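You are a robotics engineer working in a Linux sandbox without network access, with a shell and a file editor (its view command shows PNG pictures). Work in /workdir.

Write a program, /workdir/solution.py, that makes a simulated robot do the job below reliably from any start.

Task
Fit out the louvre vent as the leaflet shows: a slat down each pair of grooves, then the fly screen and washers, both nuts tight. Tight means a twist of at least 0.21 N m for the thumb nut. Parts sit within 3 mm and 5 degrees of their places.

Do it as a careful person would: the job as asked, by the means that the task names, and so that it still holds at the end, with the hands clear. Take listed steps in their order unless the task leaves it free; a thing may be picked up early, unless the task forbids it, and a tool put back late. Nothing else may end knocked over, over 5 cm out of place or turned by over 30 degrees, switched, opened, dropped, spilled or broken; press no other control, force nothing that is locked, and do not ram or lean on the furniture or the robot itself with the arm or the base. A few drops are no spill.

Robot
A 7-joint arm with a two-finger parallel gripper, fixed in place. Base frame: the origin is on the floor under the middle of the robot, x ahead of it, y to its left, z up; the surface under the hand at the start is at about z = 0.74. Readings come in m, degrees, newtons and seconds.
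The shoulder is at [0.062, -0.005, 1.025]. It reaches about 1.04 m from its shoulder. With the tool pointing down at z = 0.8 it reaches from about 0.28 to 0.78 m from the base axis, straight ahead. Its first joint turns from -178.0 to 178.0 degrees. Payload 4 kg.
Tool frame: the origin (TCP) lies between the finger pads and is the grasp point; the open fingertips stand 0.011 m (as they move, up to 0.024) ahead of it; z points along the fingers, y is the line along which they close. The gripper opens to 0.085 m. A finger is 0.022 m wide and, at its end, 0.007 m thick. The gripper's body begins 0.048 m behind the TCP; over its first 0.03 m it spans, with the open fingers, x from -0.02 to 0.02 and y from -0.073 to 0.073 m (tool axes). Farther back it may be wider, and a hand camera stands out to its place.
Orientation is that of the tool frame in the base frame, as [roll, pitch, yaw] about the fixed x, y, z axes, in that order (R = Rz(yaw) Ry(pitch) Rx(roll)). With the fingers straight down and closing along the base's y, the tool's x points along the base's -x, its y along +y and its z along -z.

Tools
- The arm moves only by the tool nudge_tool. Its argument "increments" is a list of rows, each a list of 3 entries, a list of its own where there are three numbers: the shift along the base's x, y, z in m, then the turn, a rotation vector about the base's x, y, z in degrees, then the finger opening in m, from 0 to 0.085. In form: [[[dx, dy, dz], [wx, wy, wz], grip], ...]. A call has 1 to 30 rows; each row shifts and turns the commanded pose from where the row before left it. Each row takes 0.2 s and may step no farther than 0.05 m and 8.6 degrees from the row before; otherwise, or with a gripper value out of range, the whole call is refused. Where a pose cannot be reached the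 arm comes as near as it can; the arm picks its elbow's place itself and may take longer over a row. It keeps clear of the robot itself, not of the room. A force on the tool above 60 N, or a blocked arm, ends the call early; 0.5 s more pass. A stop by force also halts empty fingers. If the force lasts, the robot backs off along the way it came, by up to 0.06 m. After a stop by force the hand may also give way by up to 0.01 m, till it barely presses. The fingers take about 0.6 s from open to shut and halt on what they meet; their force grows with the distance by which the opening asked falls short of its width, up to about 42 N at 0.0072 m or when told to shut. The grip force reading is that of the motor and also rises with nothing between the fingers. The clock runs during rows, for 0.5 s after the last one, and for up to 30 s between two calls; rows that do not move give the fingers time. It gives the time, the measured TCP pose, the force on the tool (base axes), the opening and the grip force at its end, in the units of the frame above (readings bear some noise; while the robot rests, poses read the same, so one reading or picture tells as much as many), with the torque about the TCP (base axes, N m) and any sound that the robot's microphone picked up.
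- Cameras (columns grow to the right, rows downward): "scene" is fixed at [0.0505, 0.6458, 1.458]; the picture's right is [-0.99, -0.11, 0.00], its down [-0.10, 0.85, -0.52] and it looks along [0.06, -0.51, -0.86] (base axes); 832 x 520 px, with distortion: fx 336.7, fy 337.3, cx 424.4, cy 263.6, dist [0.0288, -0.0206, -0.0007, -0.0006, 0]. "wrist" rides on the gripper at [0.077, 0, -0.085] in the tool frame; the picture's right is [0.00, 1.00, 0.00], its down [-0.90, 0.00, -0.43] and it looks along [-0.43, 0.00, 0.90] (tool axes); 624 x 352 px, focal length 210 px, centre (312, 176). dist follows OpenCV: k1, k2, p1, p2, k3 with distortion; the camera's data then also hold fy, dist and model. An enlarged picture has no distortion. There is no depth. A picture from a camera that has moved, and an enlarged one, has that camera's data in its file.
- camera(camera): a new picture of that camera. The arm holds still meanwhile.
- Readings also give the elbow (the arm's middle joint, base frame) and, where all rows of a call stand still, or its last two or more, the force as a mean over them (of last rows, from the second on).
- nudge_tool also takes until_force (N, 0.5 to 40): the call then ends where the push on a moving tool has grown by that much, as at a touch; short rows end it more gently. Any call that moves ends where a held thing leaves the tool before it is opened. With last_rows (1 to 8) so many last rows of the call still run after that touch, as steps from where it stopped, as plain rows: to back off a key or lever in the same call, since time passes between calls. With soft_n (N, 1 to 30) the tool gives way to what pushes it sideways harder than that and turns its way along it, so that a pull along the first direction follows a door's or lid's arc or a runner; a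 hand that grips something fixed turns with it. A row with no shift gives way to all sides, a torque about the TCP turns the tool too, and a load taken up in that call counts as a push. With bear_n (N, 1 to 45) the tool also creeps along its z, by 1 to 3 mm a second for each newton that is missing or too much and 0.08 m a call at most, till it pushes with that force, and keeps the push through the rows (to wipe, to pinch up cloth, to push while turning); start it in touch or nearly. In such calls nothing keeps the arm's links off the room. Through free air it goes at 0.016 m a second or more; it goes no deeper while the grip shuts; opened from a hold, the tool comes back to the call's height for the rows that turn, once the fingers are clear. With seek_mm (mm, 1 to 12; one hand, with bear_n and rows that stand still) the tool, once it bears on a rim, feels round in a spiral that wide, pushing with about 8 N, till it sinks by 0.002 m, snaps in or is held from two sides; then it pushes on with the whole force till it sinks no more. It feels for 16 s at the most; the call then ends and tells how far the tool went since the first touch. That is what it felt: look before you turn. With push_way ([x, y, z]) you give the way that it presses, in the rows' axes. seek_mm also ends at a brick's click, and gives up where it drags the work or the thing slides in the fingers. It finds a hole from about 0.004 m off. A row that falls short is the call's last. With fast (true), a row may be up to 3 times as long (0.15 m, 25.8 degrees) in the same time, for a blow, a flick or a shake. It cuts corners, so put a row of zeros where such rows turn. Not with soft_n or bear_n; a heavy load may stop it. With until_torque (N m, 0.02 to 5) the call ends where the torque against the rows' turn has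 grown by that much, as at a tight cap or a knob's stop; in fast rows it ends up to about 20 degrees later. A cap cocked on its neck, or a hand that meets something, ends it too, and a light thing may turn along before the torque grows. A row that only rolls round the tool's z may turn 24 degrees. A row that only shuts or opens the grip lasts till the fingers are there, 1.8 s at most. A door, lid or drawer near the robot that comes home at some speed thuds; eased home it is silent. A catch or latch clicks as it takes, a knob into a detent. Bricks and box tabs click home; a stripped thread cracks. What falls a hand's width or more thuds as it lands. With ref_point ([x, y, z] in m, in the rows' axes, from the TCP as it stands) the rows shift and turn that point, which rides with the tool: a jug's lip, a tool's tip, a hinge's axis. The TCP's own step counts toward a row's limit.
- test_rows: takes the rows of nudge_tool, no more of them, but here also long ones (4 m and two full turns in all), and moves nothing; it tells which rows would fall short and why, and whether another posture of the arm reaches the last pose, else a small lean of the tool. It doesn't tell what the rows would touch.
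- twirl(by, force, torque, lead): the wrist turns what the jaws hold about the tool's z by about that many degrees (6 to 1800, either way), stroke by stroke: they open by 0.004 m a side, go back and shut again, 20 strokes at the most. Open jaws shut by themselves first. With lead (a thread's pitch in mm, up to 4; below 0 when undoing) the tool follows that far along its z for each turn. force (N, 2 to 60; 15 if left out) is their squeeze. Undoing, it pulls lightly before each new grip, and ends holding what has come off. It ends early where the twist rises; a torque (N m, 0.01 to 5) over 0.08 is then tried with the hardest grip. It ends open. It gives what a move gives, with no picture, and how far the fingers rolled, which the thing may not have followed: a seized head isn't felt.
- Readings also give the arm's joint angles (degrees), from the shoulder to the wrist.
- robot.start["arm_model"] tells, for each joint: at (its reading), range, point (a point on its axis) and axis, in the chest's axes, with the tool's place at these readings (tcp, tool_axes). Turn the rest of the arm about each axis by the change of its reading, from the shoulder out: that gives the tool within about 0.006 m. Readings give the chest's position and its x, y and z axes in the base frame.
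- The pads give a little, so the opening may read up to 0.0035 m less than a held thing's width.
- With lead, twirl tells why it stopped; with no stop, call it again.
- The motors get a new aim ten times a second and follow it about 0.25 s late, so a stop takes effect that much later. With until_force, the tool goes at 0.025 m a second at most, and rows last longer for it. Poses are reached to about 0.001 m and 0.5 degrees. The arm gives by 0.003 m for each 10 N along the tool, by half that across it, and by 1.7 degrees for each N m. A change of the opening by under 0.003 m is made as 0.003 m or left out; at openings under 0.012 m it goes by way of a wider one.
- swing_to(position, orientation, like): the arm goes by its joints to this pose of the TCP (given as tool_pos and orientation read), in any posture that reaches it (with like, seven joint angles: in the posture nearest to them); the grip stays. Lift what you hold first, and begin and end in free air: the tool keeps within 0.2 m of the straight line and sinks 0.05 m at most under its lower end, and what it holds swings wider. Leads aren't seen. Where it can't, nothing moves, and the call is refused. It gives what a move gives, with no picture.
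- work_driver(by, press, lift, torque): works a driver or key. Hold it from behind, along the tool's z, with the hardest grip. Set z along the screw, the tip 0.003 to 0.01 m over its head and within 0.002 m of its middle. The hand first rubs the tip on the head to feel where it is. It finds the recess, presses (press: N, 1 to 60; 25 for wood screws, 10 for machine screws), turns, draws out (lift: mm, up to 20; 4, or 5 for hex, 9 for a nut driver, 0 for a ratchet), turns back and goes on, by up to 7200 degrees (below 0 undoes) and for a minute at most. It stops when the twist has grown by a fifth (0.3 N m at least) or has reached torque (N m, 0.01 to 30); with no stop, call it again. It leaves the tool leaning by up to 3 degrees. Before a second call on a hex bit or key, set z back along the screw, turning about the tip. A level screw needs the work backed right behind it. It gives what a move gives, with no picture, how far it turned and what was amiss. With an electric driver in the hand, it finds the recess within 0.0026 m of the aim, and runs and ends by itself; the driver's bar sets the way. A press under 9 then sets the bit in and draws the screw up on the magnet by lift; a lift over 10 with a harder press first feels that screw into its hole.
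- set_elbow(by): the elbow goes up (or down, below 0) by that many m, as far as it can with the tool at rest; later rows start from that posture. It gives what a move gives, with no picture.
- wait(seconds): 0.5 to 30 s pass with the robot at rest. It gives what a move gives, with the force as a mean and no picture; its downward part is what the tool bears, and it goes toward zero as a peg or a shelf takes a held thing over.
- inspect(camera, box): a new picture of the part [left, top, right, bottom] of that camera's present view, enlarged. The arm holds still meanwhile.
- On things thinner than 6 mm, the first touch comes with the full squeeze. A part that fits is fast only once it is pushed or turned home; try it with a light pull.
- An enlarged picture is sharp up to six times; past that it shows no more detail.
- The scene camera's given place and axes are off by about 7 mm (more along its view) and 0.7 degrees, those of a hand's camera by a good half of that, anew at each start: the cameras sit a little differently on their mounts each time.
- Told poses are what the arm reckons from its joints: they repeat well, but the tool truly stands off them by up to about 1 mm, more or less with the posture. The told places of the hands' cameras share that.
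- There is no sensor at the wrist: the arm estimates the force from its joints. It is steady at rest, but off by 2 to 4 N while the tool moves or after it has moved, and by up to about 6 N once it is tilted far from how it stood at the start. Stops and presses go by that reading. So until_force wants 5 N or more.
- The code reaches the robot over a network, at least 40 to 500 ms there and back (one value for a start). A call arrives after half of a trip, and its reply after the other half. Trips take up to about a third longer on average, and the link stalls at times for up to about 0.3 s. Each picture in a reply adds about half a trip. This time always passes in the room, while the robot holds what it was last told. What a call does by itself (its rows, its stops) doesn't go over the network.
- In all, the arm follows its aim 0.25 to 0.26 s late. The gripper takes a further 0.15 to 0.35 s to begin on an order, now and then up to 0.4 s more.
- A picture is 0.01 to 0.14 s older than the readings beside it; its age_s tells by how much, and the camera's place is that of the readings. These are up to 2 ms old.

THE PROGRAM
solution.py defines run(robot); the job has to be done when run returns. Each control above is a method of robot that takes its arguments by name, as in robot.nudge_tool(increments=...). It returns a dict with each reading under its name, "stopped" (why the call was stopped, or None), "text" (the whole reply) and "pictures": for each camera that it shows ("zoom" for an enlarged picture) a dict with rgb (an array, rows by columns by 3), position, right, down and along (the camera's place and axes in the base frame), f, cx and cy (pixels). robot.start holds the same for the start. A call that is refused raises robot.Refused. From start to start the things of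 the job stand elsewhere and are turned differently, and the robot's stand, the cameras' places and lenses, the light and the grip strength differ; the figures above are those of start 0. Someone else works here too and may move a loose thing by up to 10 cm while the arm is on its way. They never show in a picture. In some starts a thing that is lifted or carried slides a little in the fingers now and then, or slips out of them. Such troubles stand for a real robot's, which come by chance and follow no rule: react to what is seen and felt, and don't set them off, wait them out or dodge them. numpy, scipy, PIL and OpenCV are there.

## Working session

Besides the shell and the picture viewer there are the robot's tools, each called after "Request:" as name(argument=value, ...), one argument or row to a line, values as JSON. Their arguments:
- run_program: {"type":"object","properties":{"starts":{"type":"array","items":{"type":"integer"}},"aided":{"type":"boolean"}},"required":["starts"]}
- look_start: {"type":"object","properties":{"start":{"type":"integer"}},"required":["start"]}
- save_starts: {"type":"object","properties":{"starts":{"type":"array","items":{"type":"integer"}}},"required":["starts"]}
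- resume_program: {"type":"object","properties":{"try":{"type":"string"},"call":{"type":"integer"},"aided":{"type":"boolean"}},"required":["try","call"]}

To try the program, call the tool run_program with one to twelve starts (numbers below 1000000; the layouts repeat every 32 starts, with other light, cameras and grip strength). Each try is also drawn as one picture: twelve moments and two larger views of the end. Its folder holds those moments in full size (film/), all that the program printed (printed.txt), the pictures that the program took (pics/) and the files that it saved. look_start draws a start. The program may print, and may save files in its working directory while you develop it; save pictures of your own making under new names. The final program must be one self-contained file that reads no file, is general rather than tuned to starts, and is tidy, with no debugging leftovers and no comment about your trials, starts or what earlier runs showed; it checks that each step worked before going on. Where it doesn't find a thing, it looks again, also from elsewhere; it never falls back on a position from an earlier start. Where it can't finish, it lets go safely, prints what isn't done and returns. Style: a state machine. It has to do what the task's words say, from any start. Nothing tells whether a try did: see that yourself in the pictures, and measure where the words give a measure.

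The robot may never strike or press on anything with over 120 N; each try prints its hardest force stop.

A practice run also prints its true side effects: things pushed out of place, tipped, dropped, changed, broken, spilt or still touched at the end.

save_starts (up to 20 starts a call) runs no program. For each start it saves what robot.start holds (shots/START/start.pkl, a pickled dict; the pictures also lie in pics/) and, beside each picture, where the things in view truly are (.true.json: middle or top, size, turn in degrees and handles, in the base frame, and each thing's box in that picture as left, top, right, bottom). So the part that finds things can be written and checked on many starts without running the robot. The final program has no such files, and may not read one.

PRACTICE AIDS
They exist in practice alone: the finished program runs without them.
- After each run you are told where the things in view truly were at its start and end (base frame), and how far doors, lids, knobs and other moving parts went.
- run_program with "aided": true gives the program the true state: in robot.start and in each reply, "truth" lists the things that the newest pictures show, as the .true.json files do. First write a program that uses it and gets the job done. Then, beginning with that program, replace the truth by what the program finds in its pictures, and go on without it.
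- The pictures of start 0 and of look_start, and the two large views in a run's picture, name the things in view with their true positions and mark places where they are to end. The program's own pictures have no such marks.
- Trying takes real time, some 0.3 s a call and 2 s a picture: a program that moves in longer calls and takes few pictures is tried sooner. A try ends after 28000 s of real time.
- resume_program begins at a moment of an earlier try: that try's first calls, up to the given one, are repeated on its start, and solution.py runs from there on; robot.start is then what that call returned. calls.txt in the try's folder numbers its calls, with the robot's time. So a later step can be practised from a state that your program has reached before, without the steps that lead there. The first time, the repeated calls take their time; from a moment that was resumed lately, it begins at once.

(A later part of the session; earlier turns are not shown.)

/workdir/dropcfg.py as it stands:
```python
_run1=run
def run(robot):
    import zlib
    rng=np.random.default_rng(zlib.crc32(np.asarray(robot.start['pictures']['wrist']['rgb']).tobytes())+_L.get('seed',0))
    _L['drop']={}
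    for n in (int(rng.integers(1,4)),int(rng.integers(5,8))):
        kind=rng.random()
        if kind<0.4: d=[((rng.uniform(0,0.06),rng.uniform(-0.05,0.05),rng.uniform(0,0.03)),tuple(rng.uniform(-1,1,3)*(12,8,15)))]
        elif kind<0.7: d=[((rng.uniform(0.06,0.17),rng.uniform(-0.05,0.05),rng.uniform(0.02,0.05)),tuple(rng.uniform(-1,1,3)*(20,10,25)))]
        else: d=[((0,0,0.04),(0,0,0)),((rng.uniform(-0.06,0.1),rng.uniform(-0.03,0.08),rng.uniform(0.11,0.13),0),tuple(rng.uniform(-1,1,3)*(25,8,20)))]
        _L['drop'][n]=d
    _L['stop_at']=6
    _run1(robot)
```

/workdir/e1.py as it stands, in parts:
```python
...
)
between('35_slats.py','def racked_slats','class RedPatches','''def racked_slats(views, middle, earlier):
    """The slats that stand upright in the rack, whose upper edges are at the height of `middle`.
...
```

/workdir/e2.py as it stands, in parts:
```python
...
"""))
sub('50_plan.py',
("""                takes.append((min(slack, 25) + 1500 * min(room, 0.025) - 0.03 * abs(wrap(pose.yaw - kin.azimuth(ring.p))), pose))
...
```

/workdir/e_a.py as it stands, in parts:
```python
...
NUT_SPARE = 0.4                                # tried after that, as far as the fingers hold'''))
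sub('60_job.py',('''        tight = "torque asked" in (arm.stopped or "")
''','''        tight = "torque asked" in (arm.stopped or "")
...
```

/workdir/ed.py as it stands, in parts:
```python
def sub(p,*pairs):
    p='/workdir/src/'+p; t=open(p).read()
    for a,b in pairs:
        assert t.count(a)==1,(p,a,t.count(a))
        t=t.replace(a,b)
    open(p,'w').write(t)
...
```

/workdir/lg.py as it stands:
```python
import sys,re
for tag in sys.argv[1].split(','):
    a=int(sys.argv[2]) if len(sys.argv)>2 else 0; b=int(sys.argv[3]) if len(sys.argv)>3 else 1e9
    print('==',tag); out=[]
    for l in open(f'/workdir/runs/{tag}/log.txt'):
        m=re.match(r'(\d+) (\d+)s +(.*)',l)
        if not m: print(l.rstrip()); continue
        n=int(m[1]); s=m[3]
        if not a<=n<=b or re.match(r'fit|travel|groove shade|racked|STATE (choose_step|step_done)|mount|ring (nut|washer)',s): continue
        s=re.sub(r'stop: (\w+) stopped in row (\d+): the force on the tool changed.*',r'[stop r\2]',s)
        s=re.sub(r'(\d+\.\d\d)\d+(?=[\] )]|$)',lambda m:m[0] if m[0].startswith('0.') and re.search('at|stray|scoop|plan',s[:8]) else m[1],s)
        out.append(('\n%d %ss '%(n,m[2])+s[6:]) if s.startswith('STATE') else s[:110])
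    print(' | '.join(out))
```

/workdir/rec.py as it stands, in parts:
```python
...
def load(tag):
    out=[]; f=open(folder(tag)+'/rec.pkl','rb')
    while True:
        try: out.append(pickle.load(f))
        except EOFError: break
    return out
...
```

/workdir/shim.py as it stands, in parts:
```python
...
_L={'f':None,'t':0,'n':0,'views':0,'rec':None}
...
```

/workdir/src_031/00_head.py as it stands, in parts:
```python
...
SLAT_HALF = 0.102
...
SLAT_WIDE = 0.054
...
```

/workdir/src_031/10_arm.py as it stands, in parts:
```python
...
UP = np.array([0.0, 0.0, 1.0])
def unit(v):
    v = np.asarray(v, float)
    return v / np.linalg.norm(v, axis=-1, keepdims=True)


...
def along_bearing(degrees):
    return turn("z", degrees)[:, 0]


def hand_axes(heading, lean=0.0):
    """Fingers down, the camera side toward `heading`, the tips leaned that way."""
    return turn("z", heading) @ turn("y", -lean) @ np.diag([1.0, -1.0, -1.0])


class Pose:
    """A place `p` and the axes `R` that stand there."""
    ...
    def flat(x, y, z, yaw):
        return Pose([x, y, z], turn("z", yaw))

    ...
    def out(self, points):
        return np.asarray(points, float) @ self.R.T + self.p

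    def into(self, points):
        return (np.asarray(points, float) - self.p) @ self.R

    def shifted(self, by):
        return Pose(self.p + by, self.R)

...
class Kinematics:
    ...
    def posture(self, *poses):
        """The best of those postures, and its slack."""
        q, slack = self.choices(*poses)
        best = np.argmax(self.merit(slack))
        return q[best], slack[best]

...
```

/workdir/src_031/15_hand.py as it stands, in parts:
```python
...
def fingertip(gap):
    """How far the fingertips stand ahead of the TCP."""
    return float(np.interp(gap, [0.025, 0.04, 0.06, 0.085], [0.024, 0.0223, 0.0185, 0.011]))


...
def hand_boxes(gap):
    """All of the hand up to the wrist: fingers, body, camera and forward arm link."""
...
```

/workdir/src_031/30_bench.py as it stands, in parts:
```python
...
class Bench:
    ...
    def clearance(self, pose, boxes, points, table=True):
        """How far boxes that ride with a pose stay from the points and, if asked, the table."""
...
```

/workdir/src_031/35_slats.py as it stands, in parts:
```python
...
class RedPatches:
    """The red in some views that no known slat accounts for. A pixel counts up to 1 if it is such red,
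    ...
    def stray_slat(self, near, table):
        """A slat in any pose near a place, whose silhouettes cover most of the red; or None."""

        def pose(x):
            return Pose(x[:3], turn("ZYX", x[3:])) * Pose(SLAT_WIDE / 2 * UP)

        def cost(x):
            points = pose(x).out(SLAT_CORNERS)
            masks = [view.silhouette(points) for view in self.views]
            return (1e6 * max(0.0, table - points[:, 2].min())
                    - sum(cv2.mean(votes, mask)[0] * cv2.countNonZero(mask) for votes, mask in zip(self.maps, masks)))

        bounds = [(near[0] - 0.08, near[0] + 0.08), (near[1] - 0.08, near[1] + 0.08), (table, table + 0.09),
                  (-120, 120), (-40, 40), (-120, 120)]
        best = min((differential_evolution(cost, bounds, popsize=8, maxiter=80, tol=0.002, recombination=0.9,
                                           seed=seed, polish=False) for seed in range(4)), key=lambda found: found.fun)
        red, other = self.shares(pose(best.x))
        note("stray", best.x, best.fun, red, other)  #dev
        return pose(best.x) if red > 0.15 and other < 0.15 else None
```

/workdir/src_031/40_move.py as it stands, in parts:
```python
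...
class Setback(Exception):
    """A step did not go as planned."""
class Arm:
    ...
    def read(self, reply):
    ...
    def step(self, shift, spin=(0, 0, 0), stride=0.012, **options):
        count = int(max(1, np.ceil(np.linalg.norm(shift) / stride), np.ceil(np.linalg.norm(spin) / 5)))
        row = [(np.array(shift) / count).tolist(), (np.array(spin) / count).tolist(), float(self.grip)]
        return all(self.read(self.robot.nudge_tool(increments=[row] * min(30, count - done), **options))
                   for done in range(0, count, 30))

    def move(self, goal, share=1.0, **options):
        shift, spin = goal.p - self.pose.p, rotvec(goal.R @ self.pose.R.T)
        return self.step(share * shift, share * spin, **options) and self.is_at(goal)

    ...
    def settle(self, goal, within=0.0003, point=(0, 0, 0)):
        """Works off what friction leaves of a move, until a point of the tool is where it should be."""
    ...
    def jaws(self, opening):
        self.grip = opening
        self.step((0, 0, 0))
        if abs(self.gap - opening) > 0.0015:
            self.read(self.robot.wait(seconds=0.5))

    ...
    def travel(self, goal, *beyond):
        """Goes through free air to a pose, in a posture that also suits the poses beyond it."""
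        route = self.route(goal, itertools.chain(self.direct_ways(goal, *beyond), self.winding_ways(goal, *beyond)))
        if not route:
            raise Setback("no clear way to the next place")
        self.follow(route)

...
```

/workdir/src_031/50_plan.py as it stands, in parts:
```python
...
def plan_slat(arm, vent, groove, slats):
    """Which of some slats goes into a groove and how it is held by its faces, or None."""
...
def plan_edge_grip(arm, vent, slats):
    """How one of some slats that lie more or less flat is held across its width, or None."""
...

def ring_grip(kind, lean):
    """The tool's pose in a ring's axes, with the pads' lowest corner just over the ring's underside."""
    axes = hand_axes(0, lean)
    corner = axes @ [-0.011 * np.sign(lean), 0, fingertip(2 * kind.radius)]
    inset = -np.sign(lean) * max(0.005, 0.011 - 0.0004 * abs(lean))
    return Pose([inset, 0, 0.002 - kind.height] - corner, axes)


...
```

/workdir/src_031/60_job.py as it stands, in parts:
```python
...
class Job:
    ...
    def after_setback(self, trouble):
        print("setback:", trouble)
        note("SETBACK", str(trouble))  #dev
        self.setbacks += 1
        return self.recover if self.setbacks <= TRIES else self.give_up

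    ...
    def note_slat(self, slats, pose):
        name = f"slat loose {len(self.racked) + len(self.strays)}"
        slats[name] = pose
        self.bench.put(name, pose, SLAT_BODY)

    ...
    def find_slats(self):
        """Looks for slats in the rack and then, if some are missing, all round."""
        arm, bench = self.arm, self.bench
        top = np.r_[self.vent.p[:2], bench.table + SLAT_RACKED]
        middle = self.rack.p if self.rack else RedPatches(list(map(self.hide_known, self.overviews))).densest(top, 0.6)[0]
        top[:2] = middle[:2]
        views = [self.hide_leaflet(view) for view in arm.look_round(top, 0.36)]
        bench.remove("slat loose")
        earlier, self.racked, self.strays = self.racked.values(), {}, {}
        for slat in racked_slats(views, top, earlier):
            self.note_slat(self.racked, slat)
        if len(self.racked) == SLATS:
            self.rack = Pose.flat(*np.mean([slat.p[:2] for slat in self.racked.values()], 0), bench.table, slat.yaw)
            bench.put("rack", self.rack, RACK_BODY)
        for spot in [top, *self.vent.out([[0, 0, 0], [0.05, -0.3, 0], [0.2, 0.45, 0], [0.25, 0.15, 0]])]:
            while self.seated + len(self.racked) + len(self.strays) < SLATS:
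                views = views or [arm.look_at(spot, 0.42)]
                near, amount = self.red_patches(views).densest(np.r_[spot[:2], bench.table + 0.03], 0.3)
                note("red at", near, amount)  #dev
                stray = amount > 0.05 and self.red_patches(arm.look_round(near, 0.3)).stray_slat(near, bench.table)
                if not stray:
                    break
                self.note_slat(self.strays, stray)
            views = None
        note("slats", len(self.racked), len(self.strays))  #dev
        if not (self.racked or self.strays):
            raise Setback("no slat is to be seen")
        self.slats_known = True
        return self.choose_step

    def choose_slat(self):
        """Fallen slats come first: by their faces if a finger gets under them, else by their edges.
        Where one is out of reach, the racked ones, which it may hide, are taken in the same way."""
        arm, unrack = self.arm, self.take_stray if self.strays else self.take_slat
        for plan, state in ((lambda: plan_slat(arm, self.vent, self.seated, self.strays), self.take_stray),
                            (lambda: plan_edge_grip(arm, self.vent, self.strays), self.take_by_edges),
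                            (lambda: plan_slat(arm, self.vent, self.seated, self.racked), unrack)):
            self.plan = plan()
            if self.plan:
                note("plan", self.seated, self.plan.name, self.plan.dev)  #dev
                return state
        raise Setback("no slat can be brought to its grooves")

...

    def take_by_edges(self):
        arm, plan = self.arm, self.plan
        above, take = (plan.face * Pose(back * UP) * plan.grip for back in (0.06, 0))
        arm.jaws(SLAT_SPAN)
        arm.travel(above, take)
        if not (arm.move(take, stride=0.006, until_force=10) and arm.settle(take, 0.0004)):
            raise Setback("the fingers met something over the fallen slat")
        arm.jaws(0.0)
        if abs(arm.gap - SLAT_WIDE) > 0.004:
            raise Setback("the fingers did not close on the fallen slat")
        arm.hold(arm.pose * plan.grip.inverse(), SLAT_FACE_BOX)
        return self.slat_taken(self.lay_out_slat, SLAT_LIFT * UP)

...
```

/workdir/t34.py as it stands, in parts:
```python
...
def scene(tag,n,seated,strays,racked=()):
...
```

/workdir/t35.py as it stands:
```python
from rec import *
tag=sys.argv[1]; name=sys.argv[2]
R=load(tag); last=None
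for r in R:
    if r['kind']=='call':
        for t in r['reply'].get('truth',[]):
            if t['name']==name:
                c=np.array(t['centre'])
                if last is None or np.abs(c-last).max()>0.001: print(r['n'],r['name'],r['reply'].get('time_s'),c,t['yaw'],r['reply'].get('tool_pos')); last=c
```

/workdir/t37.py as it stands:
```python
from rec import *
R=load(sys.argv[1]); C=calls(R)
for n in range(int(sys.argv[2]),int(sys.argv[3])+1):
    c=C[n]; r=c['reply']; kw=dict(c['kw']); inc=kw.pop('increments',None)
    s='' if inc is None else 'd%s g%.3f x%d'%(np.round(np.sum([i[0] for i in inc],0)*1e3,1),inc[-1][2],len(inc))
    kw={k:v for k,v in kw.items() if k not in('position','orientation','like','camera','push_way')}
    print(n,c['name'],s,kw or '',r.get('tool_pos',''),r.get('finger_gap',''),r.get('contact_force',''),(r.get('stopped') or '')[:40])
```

```bash
cd /workdir; cp -r src src_032; sed -n 35,41p src/10_arm.py; python - <<'E'
from ed import *
sub('50_plan.py',('''def ring_grip(kind, lean):''','''def plan_shove(arm, vent, slats):
    """How the shut fingers push one of some slats along, till it can be held across its width; or None."""
    bench = arm.bench
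    for length, (name, slat), flip in itertools.product((0.035, 0.07, 0.12), slats.items(), (0, 180)):
        slat, points = slat * Pose.flat(0, 0, 0, flip), bench.points(name)
        ahead = along_bearing(slat.yaw)
        moved = slat.shifted(length * ahead)
        course = np.array([[[0, 0, -SLAT_WIDE + 0.008], [SLAT_HALF + length, 0, -0.008]]])
        near_table_edge = vent.into(moved.p)[0] < min(-0.12, vent.into(slat.p)[0] - 0.01)
        if near_table_edge or bench.clearance(slat.shifted(0.002 * UP), course, points, table=False) < 0.004:
            continue
        for depth, turned in itertools.product((0.006, 0.0015), (90, -90, 0, 180)):
            tip = slat.out([-SLAT_HALF, 0, -SLAT_WIDE / 2]) - depth * UP - 0.02 * ahead
            start = Pose(tip + fingertip(0) * UP, hand_axes(slat.yaw + turned))
            end = start.shifted((length + (0.012 if turned % 180 else 0.009)) * ahead)
            way = [start.shifted(0.06 * UP)] + [Pose(p, start.R) for p in np.linspace(start.p, end.p, 6)]
            if (all(bench.clearance(tool, hand_boxes(0), points) > 0.001 for tool in way)
                    and arm.kin.posture(way[0], start, end)[1] > 8):
                if plan_edge_grip(arm, vent, {name: moved}):
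                    return SimpleNamespace(name=name, start=start, end=end, dev=(length, flip, depth, turned))
                break
    return None


def ring_grip(kind, lean):'''))
sub('60_job.py',('''        Where one is out of reach, the racked ones, which it may hide, are taken in the same way."""''','''        Where one is out of reach, the racked ones, which it may hide, are taken in the same way.
        If none can be gripped, a fallen one is pushed clear."""'''),
('''self.racked), unrack)):''','''self.racked), unrack),
                            (lambda: plan_shove(arm, self.vent, self.strays), self.shove_slat)):'''),
('''    def take_by_edges(self):''','''    def shove_slat(self):
        arm, plan = self.arm, self.plan
        arm.jaws(0.0)
        arm.travel(plan.start.shifted(0.06 * UP), plan.start, plan.end)
        if not (arm.move(plan.start, stride=0.006, until_force=10) and arm.settle(plan.start, 0.0006)):
            raise Setback("the fingers met something beside the fallen slat")
        arm.move(plan.end, stride=0.004, until_force=10)
        arm.step(0.006 * unit(plan.start.p - plan.end.p))
        return self.after_setback("the fallen slat could not be gripped, and has been pushed along")

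    def take_by_edges(self):'''),
('amount > 0.05 and','amount > 0.03 and'))
sub('35_slats.py',('''[(near[0] - 0.08, near[0] + 0.08), (near[1] - 0.08, near[1] + 0.08), (table, table + 0.09),''','''[(near[0] - 0.11, near[0] + 0.11), (near[1] - 0.11, near[1] + 0.11), (table, table + 0.09),'''),
('if red > 0.15 and other','if red > 0.05 and other'))
E
cat > t43.py <<'E'
from t34 import *
import time
job=scene('032_start103',596,4,[[0.4861,0.3383,0.7767,109.44,0.1455,61.06]]); arm=job.arm
job.note_slat(job.racked,Pose.flat(0.511,0.343,0.802,109.3))
t=time.time(); print(plan_edge_grip(arm,job.vent,job.strays),time.time()-t)
t=time.time(); p=plan_shove(arm,job.vent,job.strays); print(p and (p.dev,p.start.p,p.end.p),time.time()-t)
job=scene('032_start109',400,4,[[0.4167,0.1607,0.8026,101.05,-7.41,-77.13]]); arm=job.arm
p=plan_slat(arm,job.vent,4,job.strays); print(p and p.dev)
p=plan_edge_grip(arm,job.vent,job.strays); print(p and p.dev)
E
python t43.py; cat build.py | head -30
```

```text
def hand_axes(heading, lean=0.0):
    """Fingers down, the camera side toward `heading`, the tips leaned that way."""
    return turn("z", heading) @ turn("y", -lean) @ np.diag([1.0, -1.0, -1.0])


class Pose:
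    """A place `p` and the axes `R` that stand there."""
None 1.0350730419158936
((0.035, 0, 0.006, 90), array([0.52670387, 0.22325546, 0.79495902]), array([0.51106136, 0.26757602, 0.79495902])) 0.5290353298187256
import glob,sys,re
def source(dev=False,upto='99'):
    t='\n\n'.join(open(f).read() for f in sorted(glob.glob('/workdir/src/*.py')) if f.split('/')[-1][:2]<=upto)
    if not dev: t=''.join(l for l in t.splitlines(True) if not l.rstrip().endswith('#dev'))
    return t
if __name__=='__main__':
    dev=len(sys.argv)>1
    t=source(dev)
    if dev: t+='\n\n'+open('/workdir/shim.py').read()+''.join('\n'+a for a in sys.argv[2:])+'\n'
    compile(t,'solution.py','exec'); open('/workdir/solution.py','w').write(t); print(len(t.splitlines()),'lines')Traceback (most recent call last):
  File "/workdir/t43.py", line 8, in <module>
    p=plan_slat(arm,job.vent,4,job.strays); print(p and p.dev)
                                                        ^^^^^
AttributeError: 'types.SimpleNamespace' object has no attribute 'dev'
```

```bash
cd /workdir; python - <<'E'
from ed import *
sub('50_plan.py',('''                    return SimpleNamespace(name=name, start=start, end=end, dev=(length, flip, depth, turned))
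''','''                    return SimpleNamespace(name=name, start=start, end=end)
'''))
sub('60_job.py',('''self.plan.name, self.plan.dev)  #dev''','''self.plan.name, getattr(self.plan, "dev", ""))  #dev'''))
E
cat > t43.py <<'E'
from t34 import *
import time
job=scene('032_start109',400,4,[[0.4167,0.1607,0.8026,101.05,-7.41,-77.13]]); arm=job.arm
p=plan_slat(arm,job.vent,4,job.strays); print(p and (p.grip.p,p.seat.R,p.opening))
p=plan_edge_grip(arm,job.vent,job.strays); print(p and p.grip.p)
E
python t43.py; python build.py dev "_L['resume']=('032_start103',558)" "$(cat dropcfg.py)" "TRIES=5"; python t37.py 032_start103 550 566; grep -n "STATE" runs/032_start103/log.txt | sed -n 30,45p
```

```text
(array([-0.055     ,  0.        ,  0.00785339]), array([[ 1.        ,  0.        ,  0.        ],
       [ 0.        ,  0.76604444,  0.64278761],
       [ 0.        , -0.64278761,  0.76604444]]), np.float64(0.03125803783483015))
[-0.045    0.       0.00864]
2081 lines
550 nudge_tool d[0. 0. 0.] g0.013 x1  [0.4375, 0.0158, 0.8129] 0.0127 [-0.3, 3.4, 1.1] 
551 nudge_tool d[-24.   -0.1  34. ] g0.013 x4  [0.4132, 0.0159, 0.8467] 0.0127 [-0.2, 2.4, 1.8] 
552 nudge_tool d[ 0.  0. 30.] g0.013 x3  [0.4129, 0.0155, 0.8769] 0.0127 [0.2, 2.3, -0.2] 
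553 swing_to   [0.4326, 0.0256, 0.9032] 0.0127 [0.0, 2.7, -3.0] 
554 swing_to   [0.4578, 0.0369, 0.9373] 0.0127 [-1.8, 1.5, 0.6] 
555 swing_to   [0.4719, 0.0449, 0.9568] 0.0127 [-1.9, 0.5, 1.3] 
556 swing_to   [0.4766, 0.0468, 0.9634] 0.0127 [-1.7, 0.8, 0.4] 
557 swing_to   [0.4819, 0.0495, 0.9704] 0.0127 [0.4, 3.2, 2.9] 
558 swing_to   [0.4863, 0.0525, 0.977] 0.0127 [0.6, 2.3, 1.8] 
559 swing_to   [0.4961, 0.0568, 0.9899] 0.0127 [0.1, 2.8, 1.6] 
560 swing_to   [0.5005, 0.0582, 0.9972] 0.0127 [1.2, 1.6, -1.6] 
561 camera      
562 inspect  {'box': [173, 24, 519, 219]}    
563 swing_to   [0.3391, 0.3641, 1.012] 0.0127 [0.7, 1.7, 1.7] 
564 swing_to   [0.3126, 0.4141, 1.0142] 0.0127 [-1.5, 1.2, 2.4] 
565 camera      
566 swing_to   [0.3797, 0.41, 1.0633] 0.0127 [-0.5, 2.1, 2.5] 
175:204 480s STATE insert_slat
181:220 500s STATE check_slat
186:228 521s STATE step_done
187:228 521s STATE choose_step
188:228 521s STATE find_slats
214:262 608s STATE choose_step
215:262 608s STATE choose_slat
217:262 608s STATE take_stray
223:276 648s STATE recover
224:278 650s STATE find_vent
227:283 660s STATE choose_step
228:283 660s STATE find_slats
268:335 802s STATE choose_step
269:335 802s STATE choose_slat
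271:335 802s STATE take_by_edges
273:351 858s STATE lay_out_slat
```

```bash
cd /workdir; cat > oldstray.py <<'E'
_ns=dict(globals()); _src=open('/workdir/src_032/35_slats.py').read(); exec(_src,_ns)
_new_stray=RedPatches.stray_slat
RedPatches.stray_slat=lambda s,*a: (_ns['RedPatches'].stray_slat if _L['n']<=_L['resume'][1] else _new_stray)(s,*a)
E
python build.py dev "_L['resume']=('032_start103',562)" "$(cat dropcfg.py)" "$(cat oldstray.py)" "TRIES=5"; grep -n "" runs/032_start103/calls.txt | sed -n 560,566p | cut -c1-120; grep -c REFUSED runs/032_start103/log.txt
```

```text
2084 lines
560:560 1340.9 s swing_to
561:561 1341.2 s camera
562:562 1341.8 s inspect
563:563 1345.9 s swing_to
564:564 1347.2 s swing_to
565:565 1347.5 s camera
566:566 1350.9 s swing_to
0
```

Request:
resume_program(
  try="032_start103",
  call=562,
  aided=true,
)

```text
start 103: the program crashed; ended at 1342 s after 0 calls; force stops 0; side effects: none; picture: runs/033_start103/film.png
truly, at the start (base frame, m): louvre slat middle [0.336, 0.282, 0.775], turned -71.0 degrees; louvre slat middle [0.38, 0.297, 0.775], turned -71.0 degrees; louvre slat middle [0.423, 0.312, 0.775], turned -71.0 degrees; louvre slat middle [0.467, 0.327, 0.775], turned -71.0 degrees; louvre slat middle [0.51, 0.342, 0.775], turned -71.0 degrees; louvre slat middle [0.554, 0.357, 0.775], turned -71.0 degrees; fly screen middle [0.432, -0.326, 0.755], turned -107.0 degrees; rubber washer middle [0.635, -0.305, 0.744], turned 15.0 degrees; rubber washer middle [0.724, -0.394, 0.744], turned 130.0 degrees; thumb nut middle [0.627, -0.165, 0.748], turned -103.0 degrees; thumb nut middle [0.625, -0.234, 0.748], turned 22.0 degrees; slat rack middle [0.445, 0.32, 0.753], turned -71.0 degrees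; louvre frame middle [0.45, 0.0, 0.782], turned -90.0 degrees
truly, at the end (base frame, m): louvre slat middle [0.433, 0.0, 0.77], turned -90.0 degrees; louvre slat middle [0.399, 0.0, 0.77], turned 90.0 degrees; louvre slat middle [0.365, 0.0, 0.77], turned 90.0 degrees; louvre slat middle [0.484, 0.338, 0.778], turned -71.0 degrees; louvre slat middle [0.511, 0.343, 0.775], turned -71.0 degrees; louvre slat middle [0.467, -0.001, 0.77], turned 90.0 degrees; fly screen middle [0.432, -0.326, 0.755], turned -107.0 degrees; rubber washer middle [0.635, -0.305, 0.744], turned 15.0 degrees; rubber washer middle [0.724, -0.394, 0.744], turned 130.0 degrees; thumb nut middle [0.627, -0.165, 0.748], turned -103.0 degrees; thumb nut middle [0.625, -0.234, 0.748], turned 22.0 degrees; louvre frame middle [0.45, 0.0, 0.782], turned -90.0 degrees; leaflet middle [0.779, 0.026, 0.873], turned -92.0 degrees; slat rack middle [0.445, 0.319, 0.753], turned -71.0 degrees
Traceback (most recent call last):
  File "solution.py", line 2071, in run
    rng=np.random.default_rng(zlib.crc32(np.asarray(robot.start['pictures']['wrist']['rgb']).tobytes())+_L.get('seed',0))
                                                    ~~~~~~~~~~~~~~~~~~~~~~~^^^^^^^^^
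KeyError: 'wrist'
```

```bash
cd /workdir; python - <<'E'
s=open('dropcfg.py').read()
s=s.replace("    rng=np.random.default_rng(zlib.crc32(np.asarray(robot.start['pictures']['wrist']['rgb']).tobytes())+_L.get('seed',0))",
"""    if _L.get('resume'): im=cv2.imdecode(pickle.load(open('/workdir/runs/%s/rec.pkl'%_L['resume'][0],'rb'))['reply']['pictures']['wrist']['rgb'],1)
    else: im=robot.start['pictures']['wrist']['rgb']
    rng=np.random.default_rng(zlib.crc32(np.asarray(im).tobytes())+_L.get('seed',0))""")
open('dropcfg.py','w').write(s)
E
python build.py dev "_L['resume']=('032_start103',562)" "$(cat dropcfg.py)" "$(cat oldstray.py)" "TRIES=5"
```

```text
2086 lines
```

Request:
resume_program(
  try="032_start103",
  call=562,
  aided=true,
)

```text
start 103: the program ran to its end; ended at 2599 s after 560 calls; force stops 0; side effects: none; picture: runs/034_start103/film.png
truly, at the start (base frame, m): louvre slat middle [0.336, 0.282, 0.775], turned -71.0 degrees; louvre slat middle [0.38, 0.297, 0.775], turned -71.0 degrees; louvre slat middle [0.423, 0.312, 0.775], turned -71.0 degrees; louvre slat middle [0.467, 0.327, 0.775], turned -71.0 degrees; louvre slat middle [0.51, 0.342, 0.775], turned -71.0 degrees; louvre slat middle [0.554, 0.357, 0.775], turned -71.0 degrees; fly screen middle [0.432, -0.326, 0.755], turned -107.0 degrees; rubber washer middle [0.635, -0.305, 0.744], turned 15.0 degrees; rubber washer middle [0.724, -0.394, 0.744], turned 130.0 degrees; thumb nut middle [0.627, -0.165, 0.748], turned -103.0 degrees; thumb nut middle [0.625, -0.234, 0.748], turned 22.0 degrees; slat rack middle [0.445, 0.32, 0.753], turned -71.0 degrees; louvre frame middle [0.45, 0.0, 0.782], turned -90.0 degrees
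truly, at the end (base frame, m): louvre slat middle [0.433, 0.0, 0.77], turned -90.0 degrees; louvre slat middle [0.399, 0.0, 0.77], turned 90.0 degrees; louvre slat middle [0.365, 0.0, 0.77], turned 90.0 degrees; louvre slat middle [0.477, 0.049, 0.794], turned -78.0 degrees; louvre slat middle [0.509, 0.343, 0.775], turned -71.0 degrees; louvre slat middle [0.467, -0.001, 0.77], turned 90.0 degrees; fly screen middle [0.432, -0.326, 0.755], turned -107.0 degrees; rubber washer middle [0.635, -0.305, 0.744], turned 15.0 degrees; rubber washer middle [0.724, -0.394, 0.744], turned 130.0 degrees; thumb nut middle [0.627, -0.165, 0.748], turned -103.0 degrees; thumb nut middle [0.625, -0.234, 0.748], turned 22.0 degrees; louvre frame middle [0.45, 0.0, 0.782], turned -90.0 degrees; slat rack middle [0.444, 0.321, 0.753], turned -71.0 degrees; leaflet middle [0.779, 0.026, 0.873], turned -92.0 degrees
setback: the part slipped out of the fingers
setback: slipped (test)
setback: the fallen slat could not be gripped, and has been pushed along
setback: slipped (test)
setback: the slat does not enter its grooves
setback: the slat does not enter its grooves
setback: the slat does not enter its grooves
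setback: the slat does not enter its grooves
not done: slat 5, slat 6, fly screen, left washer, left nut, tightening the left nut, right washer, right nut, tightening the right nut
```

```bash
cd /workdir; python lg.py 034_start103 560 900 | cut -c1-330
```

```text
== 034_start103
height 3 -0.29 | 
562 1341s find_slats | hidden () | red at [0.4811 0.3401 0.7698] 0.7610 | stray [0.4858 0.3379 0.7776 109.31 0.1238 -119.92] -18288.49 0.7719 0.0030 | slats 1 1 | 
596 1458s choose_slat | plan 4 slat loose 1  | 
596 1458s shove_slat | SETBACK the fallen slat could not be gripped, and has been pushed along | 
604 1497s recover | 
606 1500s find_vent | 
611 1510s find_slats | hidden () | red at [0.4661 0.3851 0.7698] 0.7902 | stray [0.4727 0.3753 0.7758 -70.30 1.26 -60.92] -18622.32 0.7956 0.0050 | slats 1 1 | 
646 1603s choose_slat | plan 4 slat loose 1 (0 0.0110 0.0750 30.27 46.30) | 
646 1603s take_by_edges | SETBACK slipped (test) | DROP at [0.4536 0.1038 0.9221] lifted [0.0112 -0.3399 0.1351] lay_out_slat | 
665 1654s recover | 
668 1658s find_vent | 
672 1664s find_slats | hidden () | red at [0.5011 0.0201 0.7698] 0.3114 | stray [0.4885 0.0407 0.7885 99.96 -21.02 111.19] -13271.96 0.5372 0.0010 | slats 1 1 | 
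705 1749s choose_slat | plan 4 slat loose 1 (50 0.0550 0.0160 -45.00 0.0300 23.70 91.33) | 
705 1749s take_stray | scoop 0.0184 [1.40 -1.10 8.20] | scoop 0.0061 [1.70 1.70 -1.30] | 
719 1804s carry_slat | slat shift None | 
724 1815s square_slat | touch [-0.23 -1.01 5.19] [-2.80 -0.30 0.60] | press [-0.63 -0.59 0.25] [-0.65 -0.61 0.62] [-4.40 -0.50 15.10] | squared [-0.47 0.00 -0.23] [-0.00 -0.61 0.00] | 
737 1849s carry_slat | slat shift None | 
741 1854s square_slat | touch [-0.41 -0.87 4.23] [-2.40 -0.30 2.30] | press [-0.31 -0.74 0.85] [-0.20 -0.41 0.02] [-4.50 0.20 14.10] | squared [-0.69 0.00 0.34] [-0.00 -1.03 0.00] | 
748 1869s carry_slat | slat shift None | 
752 1874s square_slat | touch [0.14 -0.45 2.47] [-2.00 0.20 -2.90] | press [0.30 -0.37 0.09] [-0.63 -0.79 0.39] [-5.10 -0.70 16.20] | squared [-0.67 -0.00 -0.25] [-0.00 -1.82 -0.00] | 
759 1889s carry_slat | slat shift None | 
763 1894s square_slat | touch [-0.07 0.65 3.17] [-3.00 0.10 -1.00] | press [0.07 0.86 0.99] [-0.41 -0.67 0.36] [-3.40 -0.60 13.90] | squared [-1.68 -0.00 -0.06] [-0.00 -2.50 0.00] | 
770 1909s carry_slat | slat shift None | 
774 1914s square_slat | touch [-0.68 -0.47 2.90] [-2.50 0.70 -1.40] | press [-0.33 0.26 0.39] [-0.63 -0.62 0.06] [-4.20 -1.00 14.90] | squared [-1.58 -0.00 -0.33] [-0.00 -3.13 -0.00] | 
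781 1930s carry_slat | slat shift None | 
785 1935s square_slat | touch [-0.27 0.39 2.32] [-2.60 -0.70 -2.40] | press [-0.07 0.12 0.53] [-0.35 -0.72 0.41] [-5.30 -1.40 14.70] | squared [-2.01 0.00 -0.54] [-0.00 -3.85 -0.00] | 
792 1950s carry_slat | slat shift None | 
797 1956s square_slat | touch [-0.06 -0.20 3.17] [-2.00 0.70 -1.40] | press [0.11 -0.24 -0.19] [-0.58 -0.53 0.11] [-5.20 -0.50 14.30] | squared [-1.16 0.00 -1.22] [-0.00 -4.38 0.00] | 
804 1971s carry_slat | slat shift None | 
808 1976s square_slat | SETBACK the slat does not enter its grooves | 
808 1976s recover | 
810 1979s find_vent | 
817 1995s carry_slat | slat shift None | 
824 2013s square_slat | touch [0.11 -0.99 2.60] [-2.10 0.60 -1.40] | press [0.98 -0.74 0.48] [-0.60 -0.67 0.33] [-3.50 -0.50 14.80] | squared [-1.77 0.00 -1.26] [0.00 -5.06 0.00] | 
837 2047s carry_slat | slat shift None | 
841 2051s square_slat | touch [-0.47 -0.39 3.49] [-1.80 0.20 -2.40] | press [-0.57 -0.25 0.30] [-0.26 -0.82 0.17] [-3.30 0.00 16.10] | squared [-1.76 0.00 -1.73] [-0.00 -5.88 0.00] | 
848 2066s carry_slat | slat shift None | 
852 2071s square_slat | touch [-0.16 -0.65 3.02] [-0.90 -0.90 -1.30] | press [0.21 -0.66 0.27] [-0.05 -0.55 0.05] [-2.90 -0.50 14.80] | squared [-2.03 0.00 -1.89] [-0.00 -6.44 -0.00] | 
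859 2087s carry_slat | slat shift None | 
863 2092s square_slat | touch [-0.02 0.04 2.95] [-1.40 1.20 -2.80] | press [0.33 0.17 0.31] [-0.49 -0.60 0.41] [-2.80 1.00 14.40] | squared [-2.40 -0.00 -2.21] [-0.00 -7.05 -0.00] | 
870 2107s carry_slat | slat shift None | 
875 2113s square_slat | touch [-0.28 -0.37 2.60] [-1.30 0.00 -3.10] | press [0.17 -0.02 0.41] [-0.28 -0.51 0.11] [-3.30 -1.20 15.00] | squared [-2.43 0.00 -2.30] [0.00 -7.56 -0.00] | 
882 2128s carry_slat | slat shift None | 
886 2133s square_slat | touch [-0.22 0.23 2.61] [-3.30 -0.50 -2.20] | press [-0.03 0.39 0.24] [-0.37 -0.86 0.06] [-5.70 -1.20 14.70] | squared [-1.95 -0.00 -2.99] [-0.00 -8.43 0.00] | 
893 2148s carry_slat | slat shift None | 
897 2154s square_slat | touch [0.00 0.38 2.59] [-2.90 -1.60 -1.60]
```

```bash
cd /workdir; python t37.py 034_start103 719 748 | grep -E "camera|inspect" | cut -c1-80; python rec.py 034_start103 723 724 734 735 740 741
```

```text
723 camera      
724 inspect  {'box': [256, 27, 360, 86]}    
735 inspect  {'box': [152, 0, 464, 176]}    
736 inspect  {'box': [256, 28, 360, 87]}    
740 camera      
741 inspect  {'box': [256, 28, 360, 87]}    
746 inspect  {'box': [152, 0, 464, 176]}    
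747 inspect  {'box': [256, 30, 360, 89]}    Traceback (most recent call last):
  File "/workdir/rec.py", line 40, in <module>
    ims=[overlay(R,n,'-raw' not in opts,'-all' not in opts) for n in ns]
         ~~~~~~~^^^^^^^^^^^^^^^^^^^^^^^^^^^^^^^^^^^^^^^^^^^
  File "/workdir/rec.py", line 26, in overlay
    c=calls(R)[n]; p=pic(c); im=p['rgb'].copy()
                                ~^^^^^^^
TypeError: 'NoneType' object is not subscriptable
```

```bash
cd /workdir; python rec.py 034_start103 723 724 735 736; grep -E "^(724|735|736) " runs/034_start103/log.txt | cut -c1-250; python t35.py 034_start103 "louvre slat" | awk '$1==724 || $1==736 || $1==705'
```

```text
724 1815s fit [0.00 -0.07 0.00 0.00 0.00 0.00] sup 0.61 22 doubt [2.00 0.04 0.00 0.00 0.00 0.00] views (724) slat_end
724 1815s slat shift None
724 1815s STATE square_slat
735 1846s fit [-0.05 -0.62 0.00 0.00 0.00 0.00] sup 0.90 61 doubt [0.21 0.07 0.00 0.00 0.00 0.00] views (735) slat_end
736 1846s fit [0.11 -0.79 0.00 0.00 0.00 0.00] sup 1.00 30 doubt [0.07 0.04 0.00 0.00 0.00 0.00] views (736) slat_end
736 1846s squared [-0.4763 0.0000 -0.2391] [-0.0000 -0.6193 0.0000]
705 camera None [0.433 0.    0.77 ] -90.0 None
705 camera None [0.399 0.    0.77 ] 90.0 None
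705 camera None [0.365 0.    0.77 ] 90.0 None
705 camera None [0.488 0.041 0.789] -80.0 None
705 camera None [0.509 0.343 0.775] -71.0 None
705 camera None [ 0.467 -0.001  0.77 ] 90.0 None
724 inspect None [0.433 0.    0.77 ] -90.0 None
724 inspect None [0.399 0.    0.77 ] 90.0 None
724 inspect None [0.365 0.    0.77 ] 90.0 None
724 inspect None [0.46  0.    0.865] 91.0 None
724 inspect None [0.509 0.343 0.775] -71.0 None
724 inspect None [ 0.467 -0.001  0.77 ] 90.0 None
736 inspect None [0.433 0.    0.77 ] -90.0 None
736 inspect None [0.399 0.    0.77 ] 90.0 None
736 inspect None [0.365 0.    0.77 ] 90.0 None
736 inspect None [0.579 0.001 0.822] 90.0 None
736 inspect None [0.509 0.343 0.775] -71.0 None
736 inspect None [ 0.467 -0.001  0.77 ] 90.0 None
```

View /workdir/v1.png

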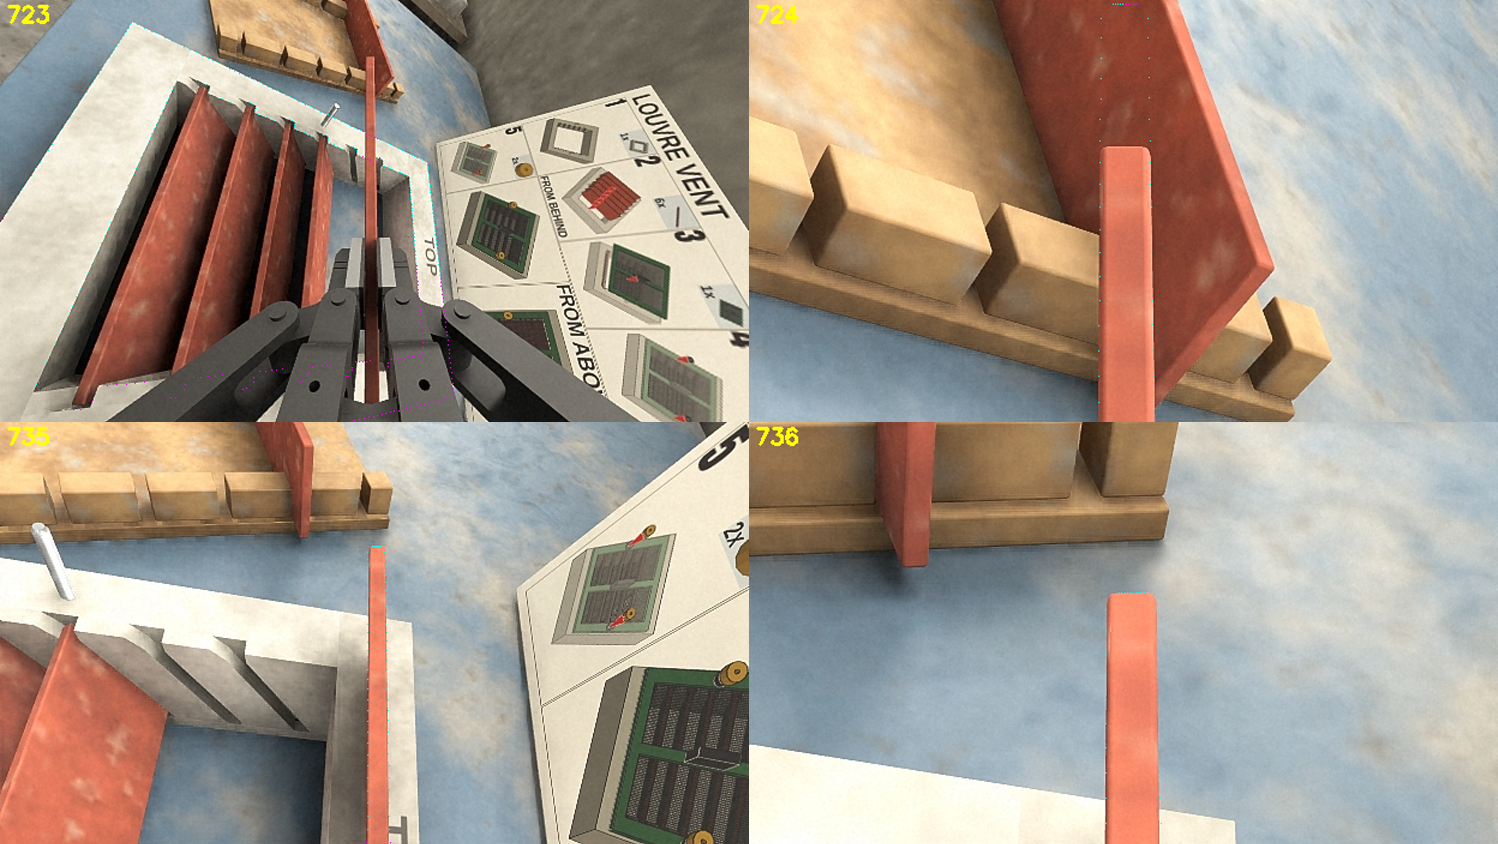

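```bash
cd /workdir; cat src/20_see.py | sed -n 1,207p; sed -n 1,40p src/25_things.py
```

```text
# ---------------------------------------------------------------- seeing

BRIGHT = (0.6, 0.3, 0.1)
DARK = (-0.2, -0.3, -0.5)
RED = (1.0, -0.9, 0.0)
GREEN = (-0.5, 1.0, -0.3)
YELLOW = (0.9, 0.4, -0.7)
ANY = (0.0, 0.0, 0.0)


class View:
    """A picture of the wrist camera, with what it takes to measure in it."""

    def __init__(self, picture, mount, gap, blur=0.7, seat=CAMERA):
        axes = np.transpose([picture["right"], picture["down"], picture["along"]])
        self.told = Pose(picture["position"], Rotation.from_matrix(axes).as_matrix())
        self.camera = self.told.adjusted(mount)
        self.tool = self.told * seat.inverse()
        self.f = picture["f"]
        self.centre = np.array([picture["cx"], picture["cy"]]) - 0.5
        self.rgb = cv2.GaussianBlur(np.asarray(picture["rgb"], np.float32), (0, 0), blur)
        self.size = np.array(self.rgb.shape[1::-1])
        self.free = np.zeros(self.rgb.shape[:2], np.float32)
        self.free[3:-3, 3:-3] = 1
        for box in finger_boxes(gap):
            self.cover(self.tool.out(corners(box, 0.002)))
        self.level = 20 + float(np.median(self.rgb[self.free > 0])) if self.free.any() else 100.0

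    def silhouette(self, points):
        """A mask of the pixels that a convex thing takes up."""
        outline = np.round(4 * np.clip(self.project(points), -7000, 7000)).astype(np.int32)
        return cv2.fillConvexPoly(np.zeros(self.free.shape, np.uint8), cv2.convexHull(outline), 1, shift=2)

    def cover(self, points):
        """Marks what lies behind a convex thing as not seen."""
        self.free[self.silhouette(points) > 0] = 0

    def project(self, points, camera=None):
        seen = (camera or self.camera).into(points)
        return self.f * seen[..., :2] / np.maximum(seen[..., 2:], 0.005) + self.centre

    def depth(self, points):
        return self.camera.into(points)[..., 2]

    def colours(self, points):
        """The colour at each point, and whether the point is in sight."""
        pixels = self.project(points)
        return sample(self.rgb, pixels), (sample(self.free, pixels) > 0.99) & (self.depth(points) > 0.02)


def redness(rgb):
    return np.log(rgb + 8) @ np.float32([1, -2, 1])


def sample(image, pixels):
    """An image's values at any array of (column, row) places."""
    flat = np.clip(pixels, -9, 9000).astype(np.float32).reshape(-1, pixels.shape[-2], 2)
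    values = cv2.remap(image, flat, None, cv2.INTER_LINEAR)
    return values.reshape(pixels.shape[:-1] + image.shape[2:])


class Outline:
    """Points on a thing's edges. Each has the way along its edge (the thing lies to the left),
    the colour by which the thing stands out there, and the side face that drops (or rises) from it."""

    def __init__(self, points, ways, colour, drop=(0, 0, 0)):
        self.points = np.array(points, float)
        self.ways, self.colour, self.drop = (np.broadcast_to(np.array(a, float), self.points.shape)
                                             for a in (ways, colour, drop))

    def __add__(self, other):
        return Outline(*(np.vstack([getattr(self, a), getattr(other, a)])
                         for a in ("points", "ways", "colour", "drop")))

    @staticmethod
    def line(a, b, colour, drop=0.0, step=0.004, margin=0.003):
        a, b = (np.r_[p, 0.0][:3] for p in (a, b))
        length = np.linalg.norm(b - a)
        spots = np.linspace(margin, length - margin, max(2, round(length / step)))
        return Outline(a + np.outer(spots, unit(b - a)), unit(b - a), colour, (0, 0, -drop))

    @staticmethod
    def rectangle(half, colour, drop=0.0, centre=(0, 0), hole=False):
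        ring = np.array([[-1, -1], [1, -1], [1, 1], [-1, 1]]) * half + centre
        ring = ring[::-1] if hole else ring
        sides = [Outline.line(ring[i - 1], ring[i], colour, drop) for i in range(4)]
        return sum(sides[1:], sides[0])

    @staticmethod
    def circle(radius, colour, drop=0.0, centre=(0, 0, 0), hole=False, sides=48):
        """A circle, or with few sides a polygon that has a side square to the x axis."""
        angles = np.radians(np.arange(48) * 7.5 + 3.75 * (sides < 48))
        facing = np.round(angles * sides / (2 * np.pi)) * 2 * np.pi / sides
        out, normal = (np.c_[np.cos(a), np.sin(a), 0 * a] for a in (angles, facing))
        out *= radius * np.cos(np.pi / sides) / np.cos(angles - facing)[:, None]
        return Outline(out + centre, np.cross(UP, normal) * (-1 if hole else 1), colour, (0, 0, -drop))


def plan_grid(centre, height, half, cell):
    steps = cell * np.arange(-int(half / cell), int(half / cell) + 1)
    x, y = np.meshgrid(centre[0] + steps, centre[1] + steps)
    return np.dstack([x, y, np.full_like(x, height)])


def search(views, outline, centre, reach, yaws=(0,), cell=0.004, count=1):
    """The best places for an outline that lies level, at the height of `centre` and within reach
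    of it: (score up to 1, pose), best first."""
    rim = int(np.linalg.norm(outline.points, axis=1).max() / cell) + 2
    plane = plan_grid(centre, centre[2], reach + rim * cell, cell)
    slopes, seen = np.zeros((2,) + plane.shape[:2], np.float32), np.zeros(plane.shape[:2], np.float32)
    for view in views:
        rgb, visible = view.colours(plane)
        shade = cv2.GaussianBlur(rgb @ np.float32(outline.colour[0]) / view.level, (0, 0), 0.8)
        slope = np.array(np.gradient(shade)[::-1])
        visible = cv2.erode(visible.astype(np.float32), np.ones((5, 5)))
        slopes += visible * slope / (np.hypot(*slope) + 0.03)
        seen += visible
    layers = [*(slopes / np.maximum(seen, 1)), (seen == 0).astype(np.float32)]
    best, best_yaw = np.zeros(seen.shape), np.zeros(seen.shape)
    for yaw in yaws:
        spots = np.round(outline.points @ turn("z", yaw).T / cell).astype(int) + rim
        weights = (np.cross(UP, outline.ways) @ turn("z", yaw).T + UP) / len(spots)
        sums = []
        for layer, weight in zip(layers, weights.T):
            kernel = np.zeros((2 * rim + 1,) * 2, np.float32)
            np.add.at(kernel, (spots[:, 1], spots[:, 0]), weight)
            sums.append(cv2.filter2D(layer, -1, kernel, borderType=cv2.BORDER_CONSTANT))
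        score = (sums[0] + sums[1]) / np.sqrt(np.maximum(1 - sums[2], 0.4))
        best_yaw[score > best] = yaw
        best = np.maximum(best, score)
    best[np.linalg.norm(plane - centre, axis=2) > reach] = 0
    peaks = np.flatnonzero((best == cv2.dilate(best, np.ones((7, 7)))) & (best > 0.1))
    peaks = peaks[np.argsort(-best.flat[peaks])][:count]
    return [(best.flat[i], Pose.flat(*plane.reshape(-1, 3)[i], best_yaw.flat[i])) for i in peaks]


def find_edges(view, camera, outline, pose, reach):
    """Looks across each point of an outline for its edge, up to `reach` mm or a few pixels away.
    Gives the points in sight, those with an edge, the edges' pixels and the ways across them."""
    points = pose.out(outline.points)
    pixels = view.project(points, camera)
    along = unit(view.project(points + 1e-4 * outline.ways @ pose.R.T, camera) - pixels + 1e-12)
    inward = np.c_[along[:, 1], -along[:, 0]]
    flank = np.sum((pixels - view.project(points + outline.drop @ pose.R.T, camera)) * inward, 1)
    depth = camera.into(points)[:, 2]
    radius = np.clip(reach * 1e-3 * view.f / np.maximum(depth, 0.05), 2.5, 60)[:, None]
    offsets = np.arange(-np.ceil(radius.max()) - 4, np.ceil(radius.max()) + 4.1, 0.5)
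    lines = pixels[:, None] + offsets[:, None] * inward[:, None]
    clear = sample(view.free, lines) > 0.99
    rgb = sum(sample(view.rgb, lines + side * along[:, None]) for side in (-1.2, 0, 1.2))
    change = np.gradient(rgb, axis=1) * (4 / 3 / view.level)
    rise = np.einsum("nkc,nc->nk", change, outline.colour)
    either = (flank > 4) | ~outline.colour.any(1)       # a lit side face may outshine the top
    rise[either] = 0.6 * np.linalg.norm(change[either], axis=2)
    trend = np.minimum(np.roll(rise, 6, 1), np.roll(rise, -6, 1))
    rise = (rise - np.maximum(trend, 0)) * clear
    peak = np.argmax(rise * np.exp(-(offsets / radius) ** 2) * (abs(offsets) <= radius), 1)
    strength = rise[np.arange(len(rise)), peak]
    weight = np.clip(rise - 0.5 * strength[:, None], 0, None) * (abs(offsets - offsets[peak, None]) <= 2)
    offset = (weight @ offsets) / (weight.sum(1) + 1e-9)
    distinct = np.where(outline.drop[:, 2] > 0, flank < -4, (flank < 0.4) | (flank > 4))
    in_sight = distinct & (depth > 0.02) & clear[:, abs(offsets) <= 3].all(1)
    return in_sight, in_sight & (strength > 0.03), pixels + offset[:, None] * inward, inward


class Fit:
    """An outline laid onto pictures. `loose` tells how far the pose may be off (mm, degrees, in
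    its own axes). With `mount`, the camera's true place on the hand is fitted too, starting from that.
    `support` is the share of the points in sight that found their edge, `count` their number."""

    MOUNT_LOOSE = np.array([4.0, 4.0, 4.0, 0.5, 0.5, 0.5])

    def __init__(self, views, outline, pose, loose, reach, mount=None):
        loose = np.r_[loose, self.MOUNT_LOOSE * (mount is not None)]
        free = np.flatnonzero(loose)
        x = np.r_[np.zeros(6), np.zeros(6) if mount is None else mount]

        def cameras(x):
            return [view.camera if mount is None else view.told.adjusted(x[6:]) for view in views]

        def misses(x):
            points = pose.adjusted(x).out(outline.points)
            return np.concatenate([np.sum((view.project(points, camera) - edge) * inward, 1)[found]
                                   for view, camera, (_, found, edge, inward) in zip(views, cameras(x), edges)])

        scale = max(view.f / max(view.depth(pose.p), 0.1) for view in views) * 1e-3
        for span in reach * np.array([1, 0.7, 0.45, 0.25, 0.12, 0.06]):
            edges = [find_edges(view, camera, outline, pose.adjusted(x), span)
                     for view, camera in zip(views, cameras(x))]
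            for _ in range(4):
                miss = misses(x)
                slope = np.array([misses(x + 0.01 * np.eye(12)[i]) - miss for i in free]).T * 100 * loose[free]
                weight = 1 / (1 + (miss / max(0.4, span * scale / 4)) ** 2)
                known = slope.T @ (slope * weight[:, None]) + np.eye(len(free))
                x[free] -= loose[free] * np.linalg.solve(known, slope.T @ (weight * miss) + x[free] / loose[free])
        self.pose, self.mount = pose.adjusted(x), x[6:]
        self.count = int(np.sum(abs(misses(x)) < max(1.0, 0.25 * scale)))
        self.in_sight = sum(in_sight.sum() for in_sight, *_ in edges)
        self.support = self.count / max(1, self.in_sight)
        self.doubt = np.zeros(12)
        self.doubt[free] = loose[free] * np.sqrt(np.diag(np.linalg.inv(known)))
        note("fit", x[:6], "sup", self.support, self.count, "doubt", self.doubt[:6], fit=(views, outline, self.pose))  #dev


def best_fit(views, outline, poses, loose, reach):
    """The fit that finds most edges, of those begun at several poses."""
    return max((Fit(views, outline, pose, loose, reach) for pose in poses), key=lambda fit: fit.count)
# ---------------------------------------------------------------- the things' outlines

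def vent_outline():
    """The top face: its rim, its opening and the grooves' mouths."""
    u, v = VENT_INNER
    edges = [((u, v), (u, -v)), ((-u, -v), (-u, v))]
    left = []
    for start, end in zip(GROOVE_U + 0.0073, np.r_[GROOVE_U[1:] - 0.0073, u]):
        left += [((start - 0.008, GROOVE_END), (start, GROOVE_END)), ((start, GROOVE_END), (start, v)),
                 ((start, v), (end, v))]
    edges += left + [((b[0], -b[1]), (a[0], -a[1])) for a, b in left]
    return sum((Outline.line(a, b, BRIGHT, VENT_HEIGHT) for a, b in edges),
               Outline.rectangle(VENT_OUTER, BRIGHT, VENT_HEIGHT))


def screen_outline():
    outline = Outline.rectangle((SCREEN_HALF,) * 2, GREEN, SCREEN_THICK)
    for side in (1, -1):
        outline += Outline.rectangle((0.107, 0.0475), GREEN, SCREEN_THICK, (0, side * 0.0555), hole=True)
    return outline


def slat_outline(drop=0.0):
    """The slat's upper edge face; x runs along the slat and z up its width."""
    x, y = SLAT_HALF, SLAT_THICK / 2
    outline = Outline.line((-x, -y), (x, -y), RED, drop) + Outline.line((x, y), (-x, y), RED, drop)
    for side in (1, -1):
        outline += Outline.line((side * x, -side * y), (side * x, side * y), RED, drop, 0.0006, 0.0015)
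    return outline


def leaflet_outline():
    """The leaflet's lower edge, along y, and the foot of its sides."""
    rise = 0.10 * np.array([np.sin(np.radians(LEAFLET_LEAN)), 0, np.cos(np.radians(LEAFLET_LEAN))])
    left, right = np.array([0, LEAFLET_HALF, 0]), np.array([0, -LEAFLET_HALF, 0])
    return (Outline.line(left, right, BRIGHT) + Outline.line(right, right + rise, BRIGHT)
            + Outline.line(left + rise, left, BRIGHT))


VENT, SCREEN, SLAT, LEAFLET = vent_outline(), screen_outline(), slat_outline(), leaflet_outline()
```

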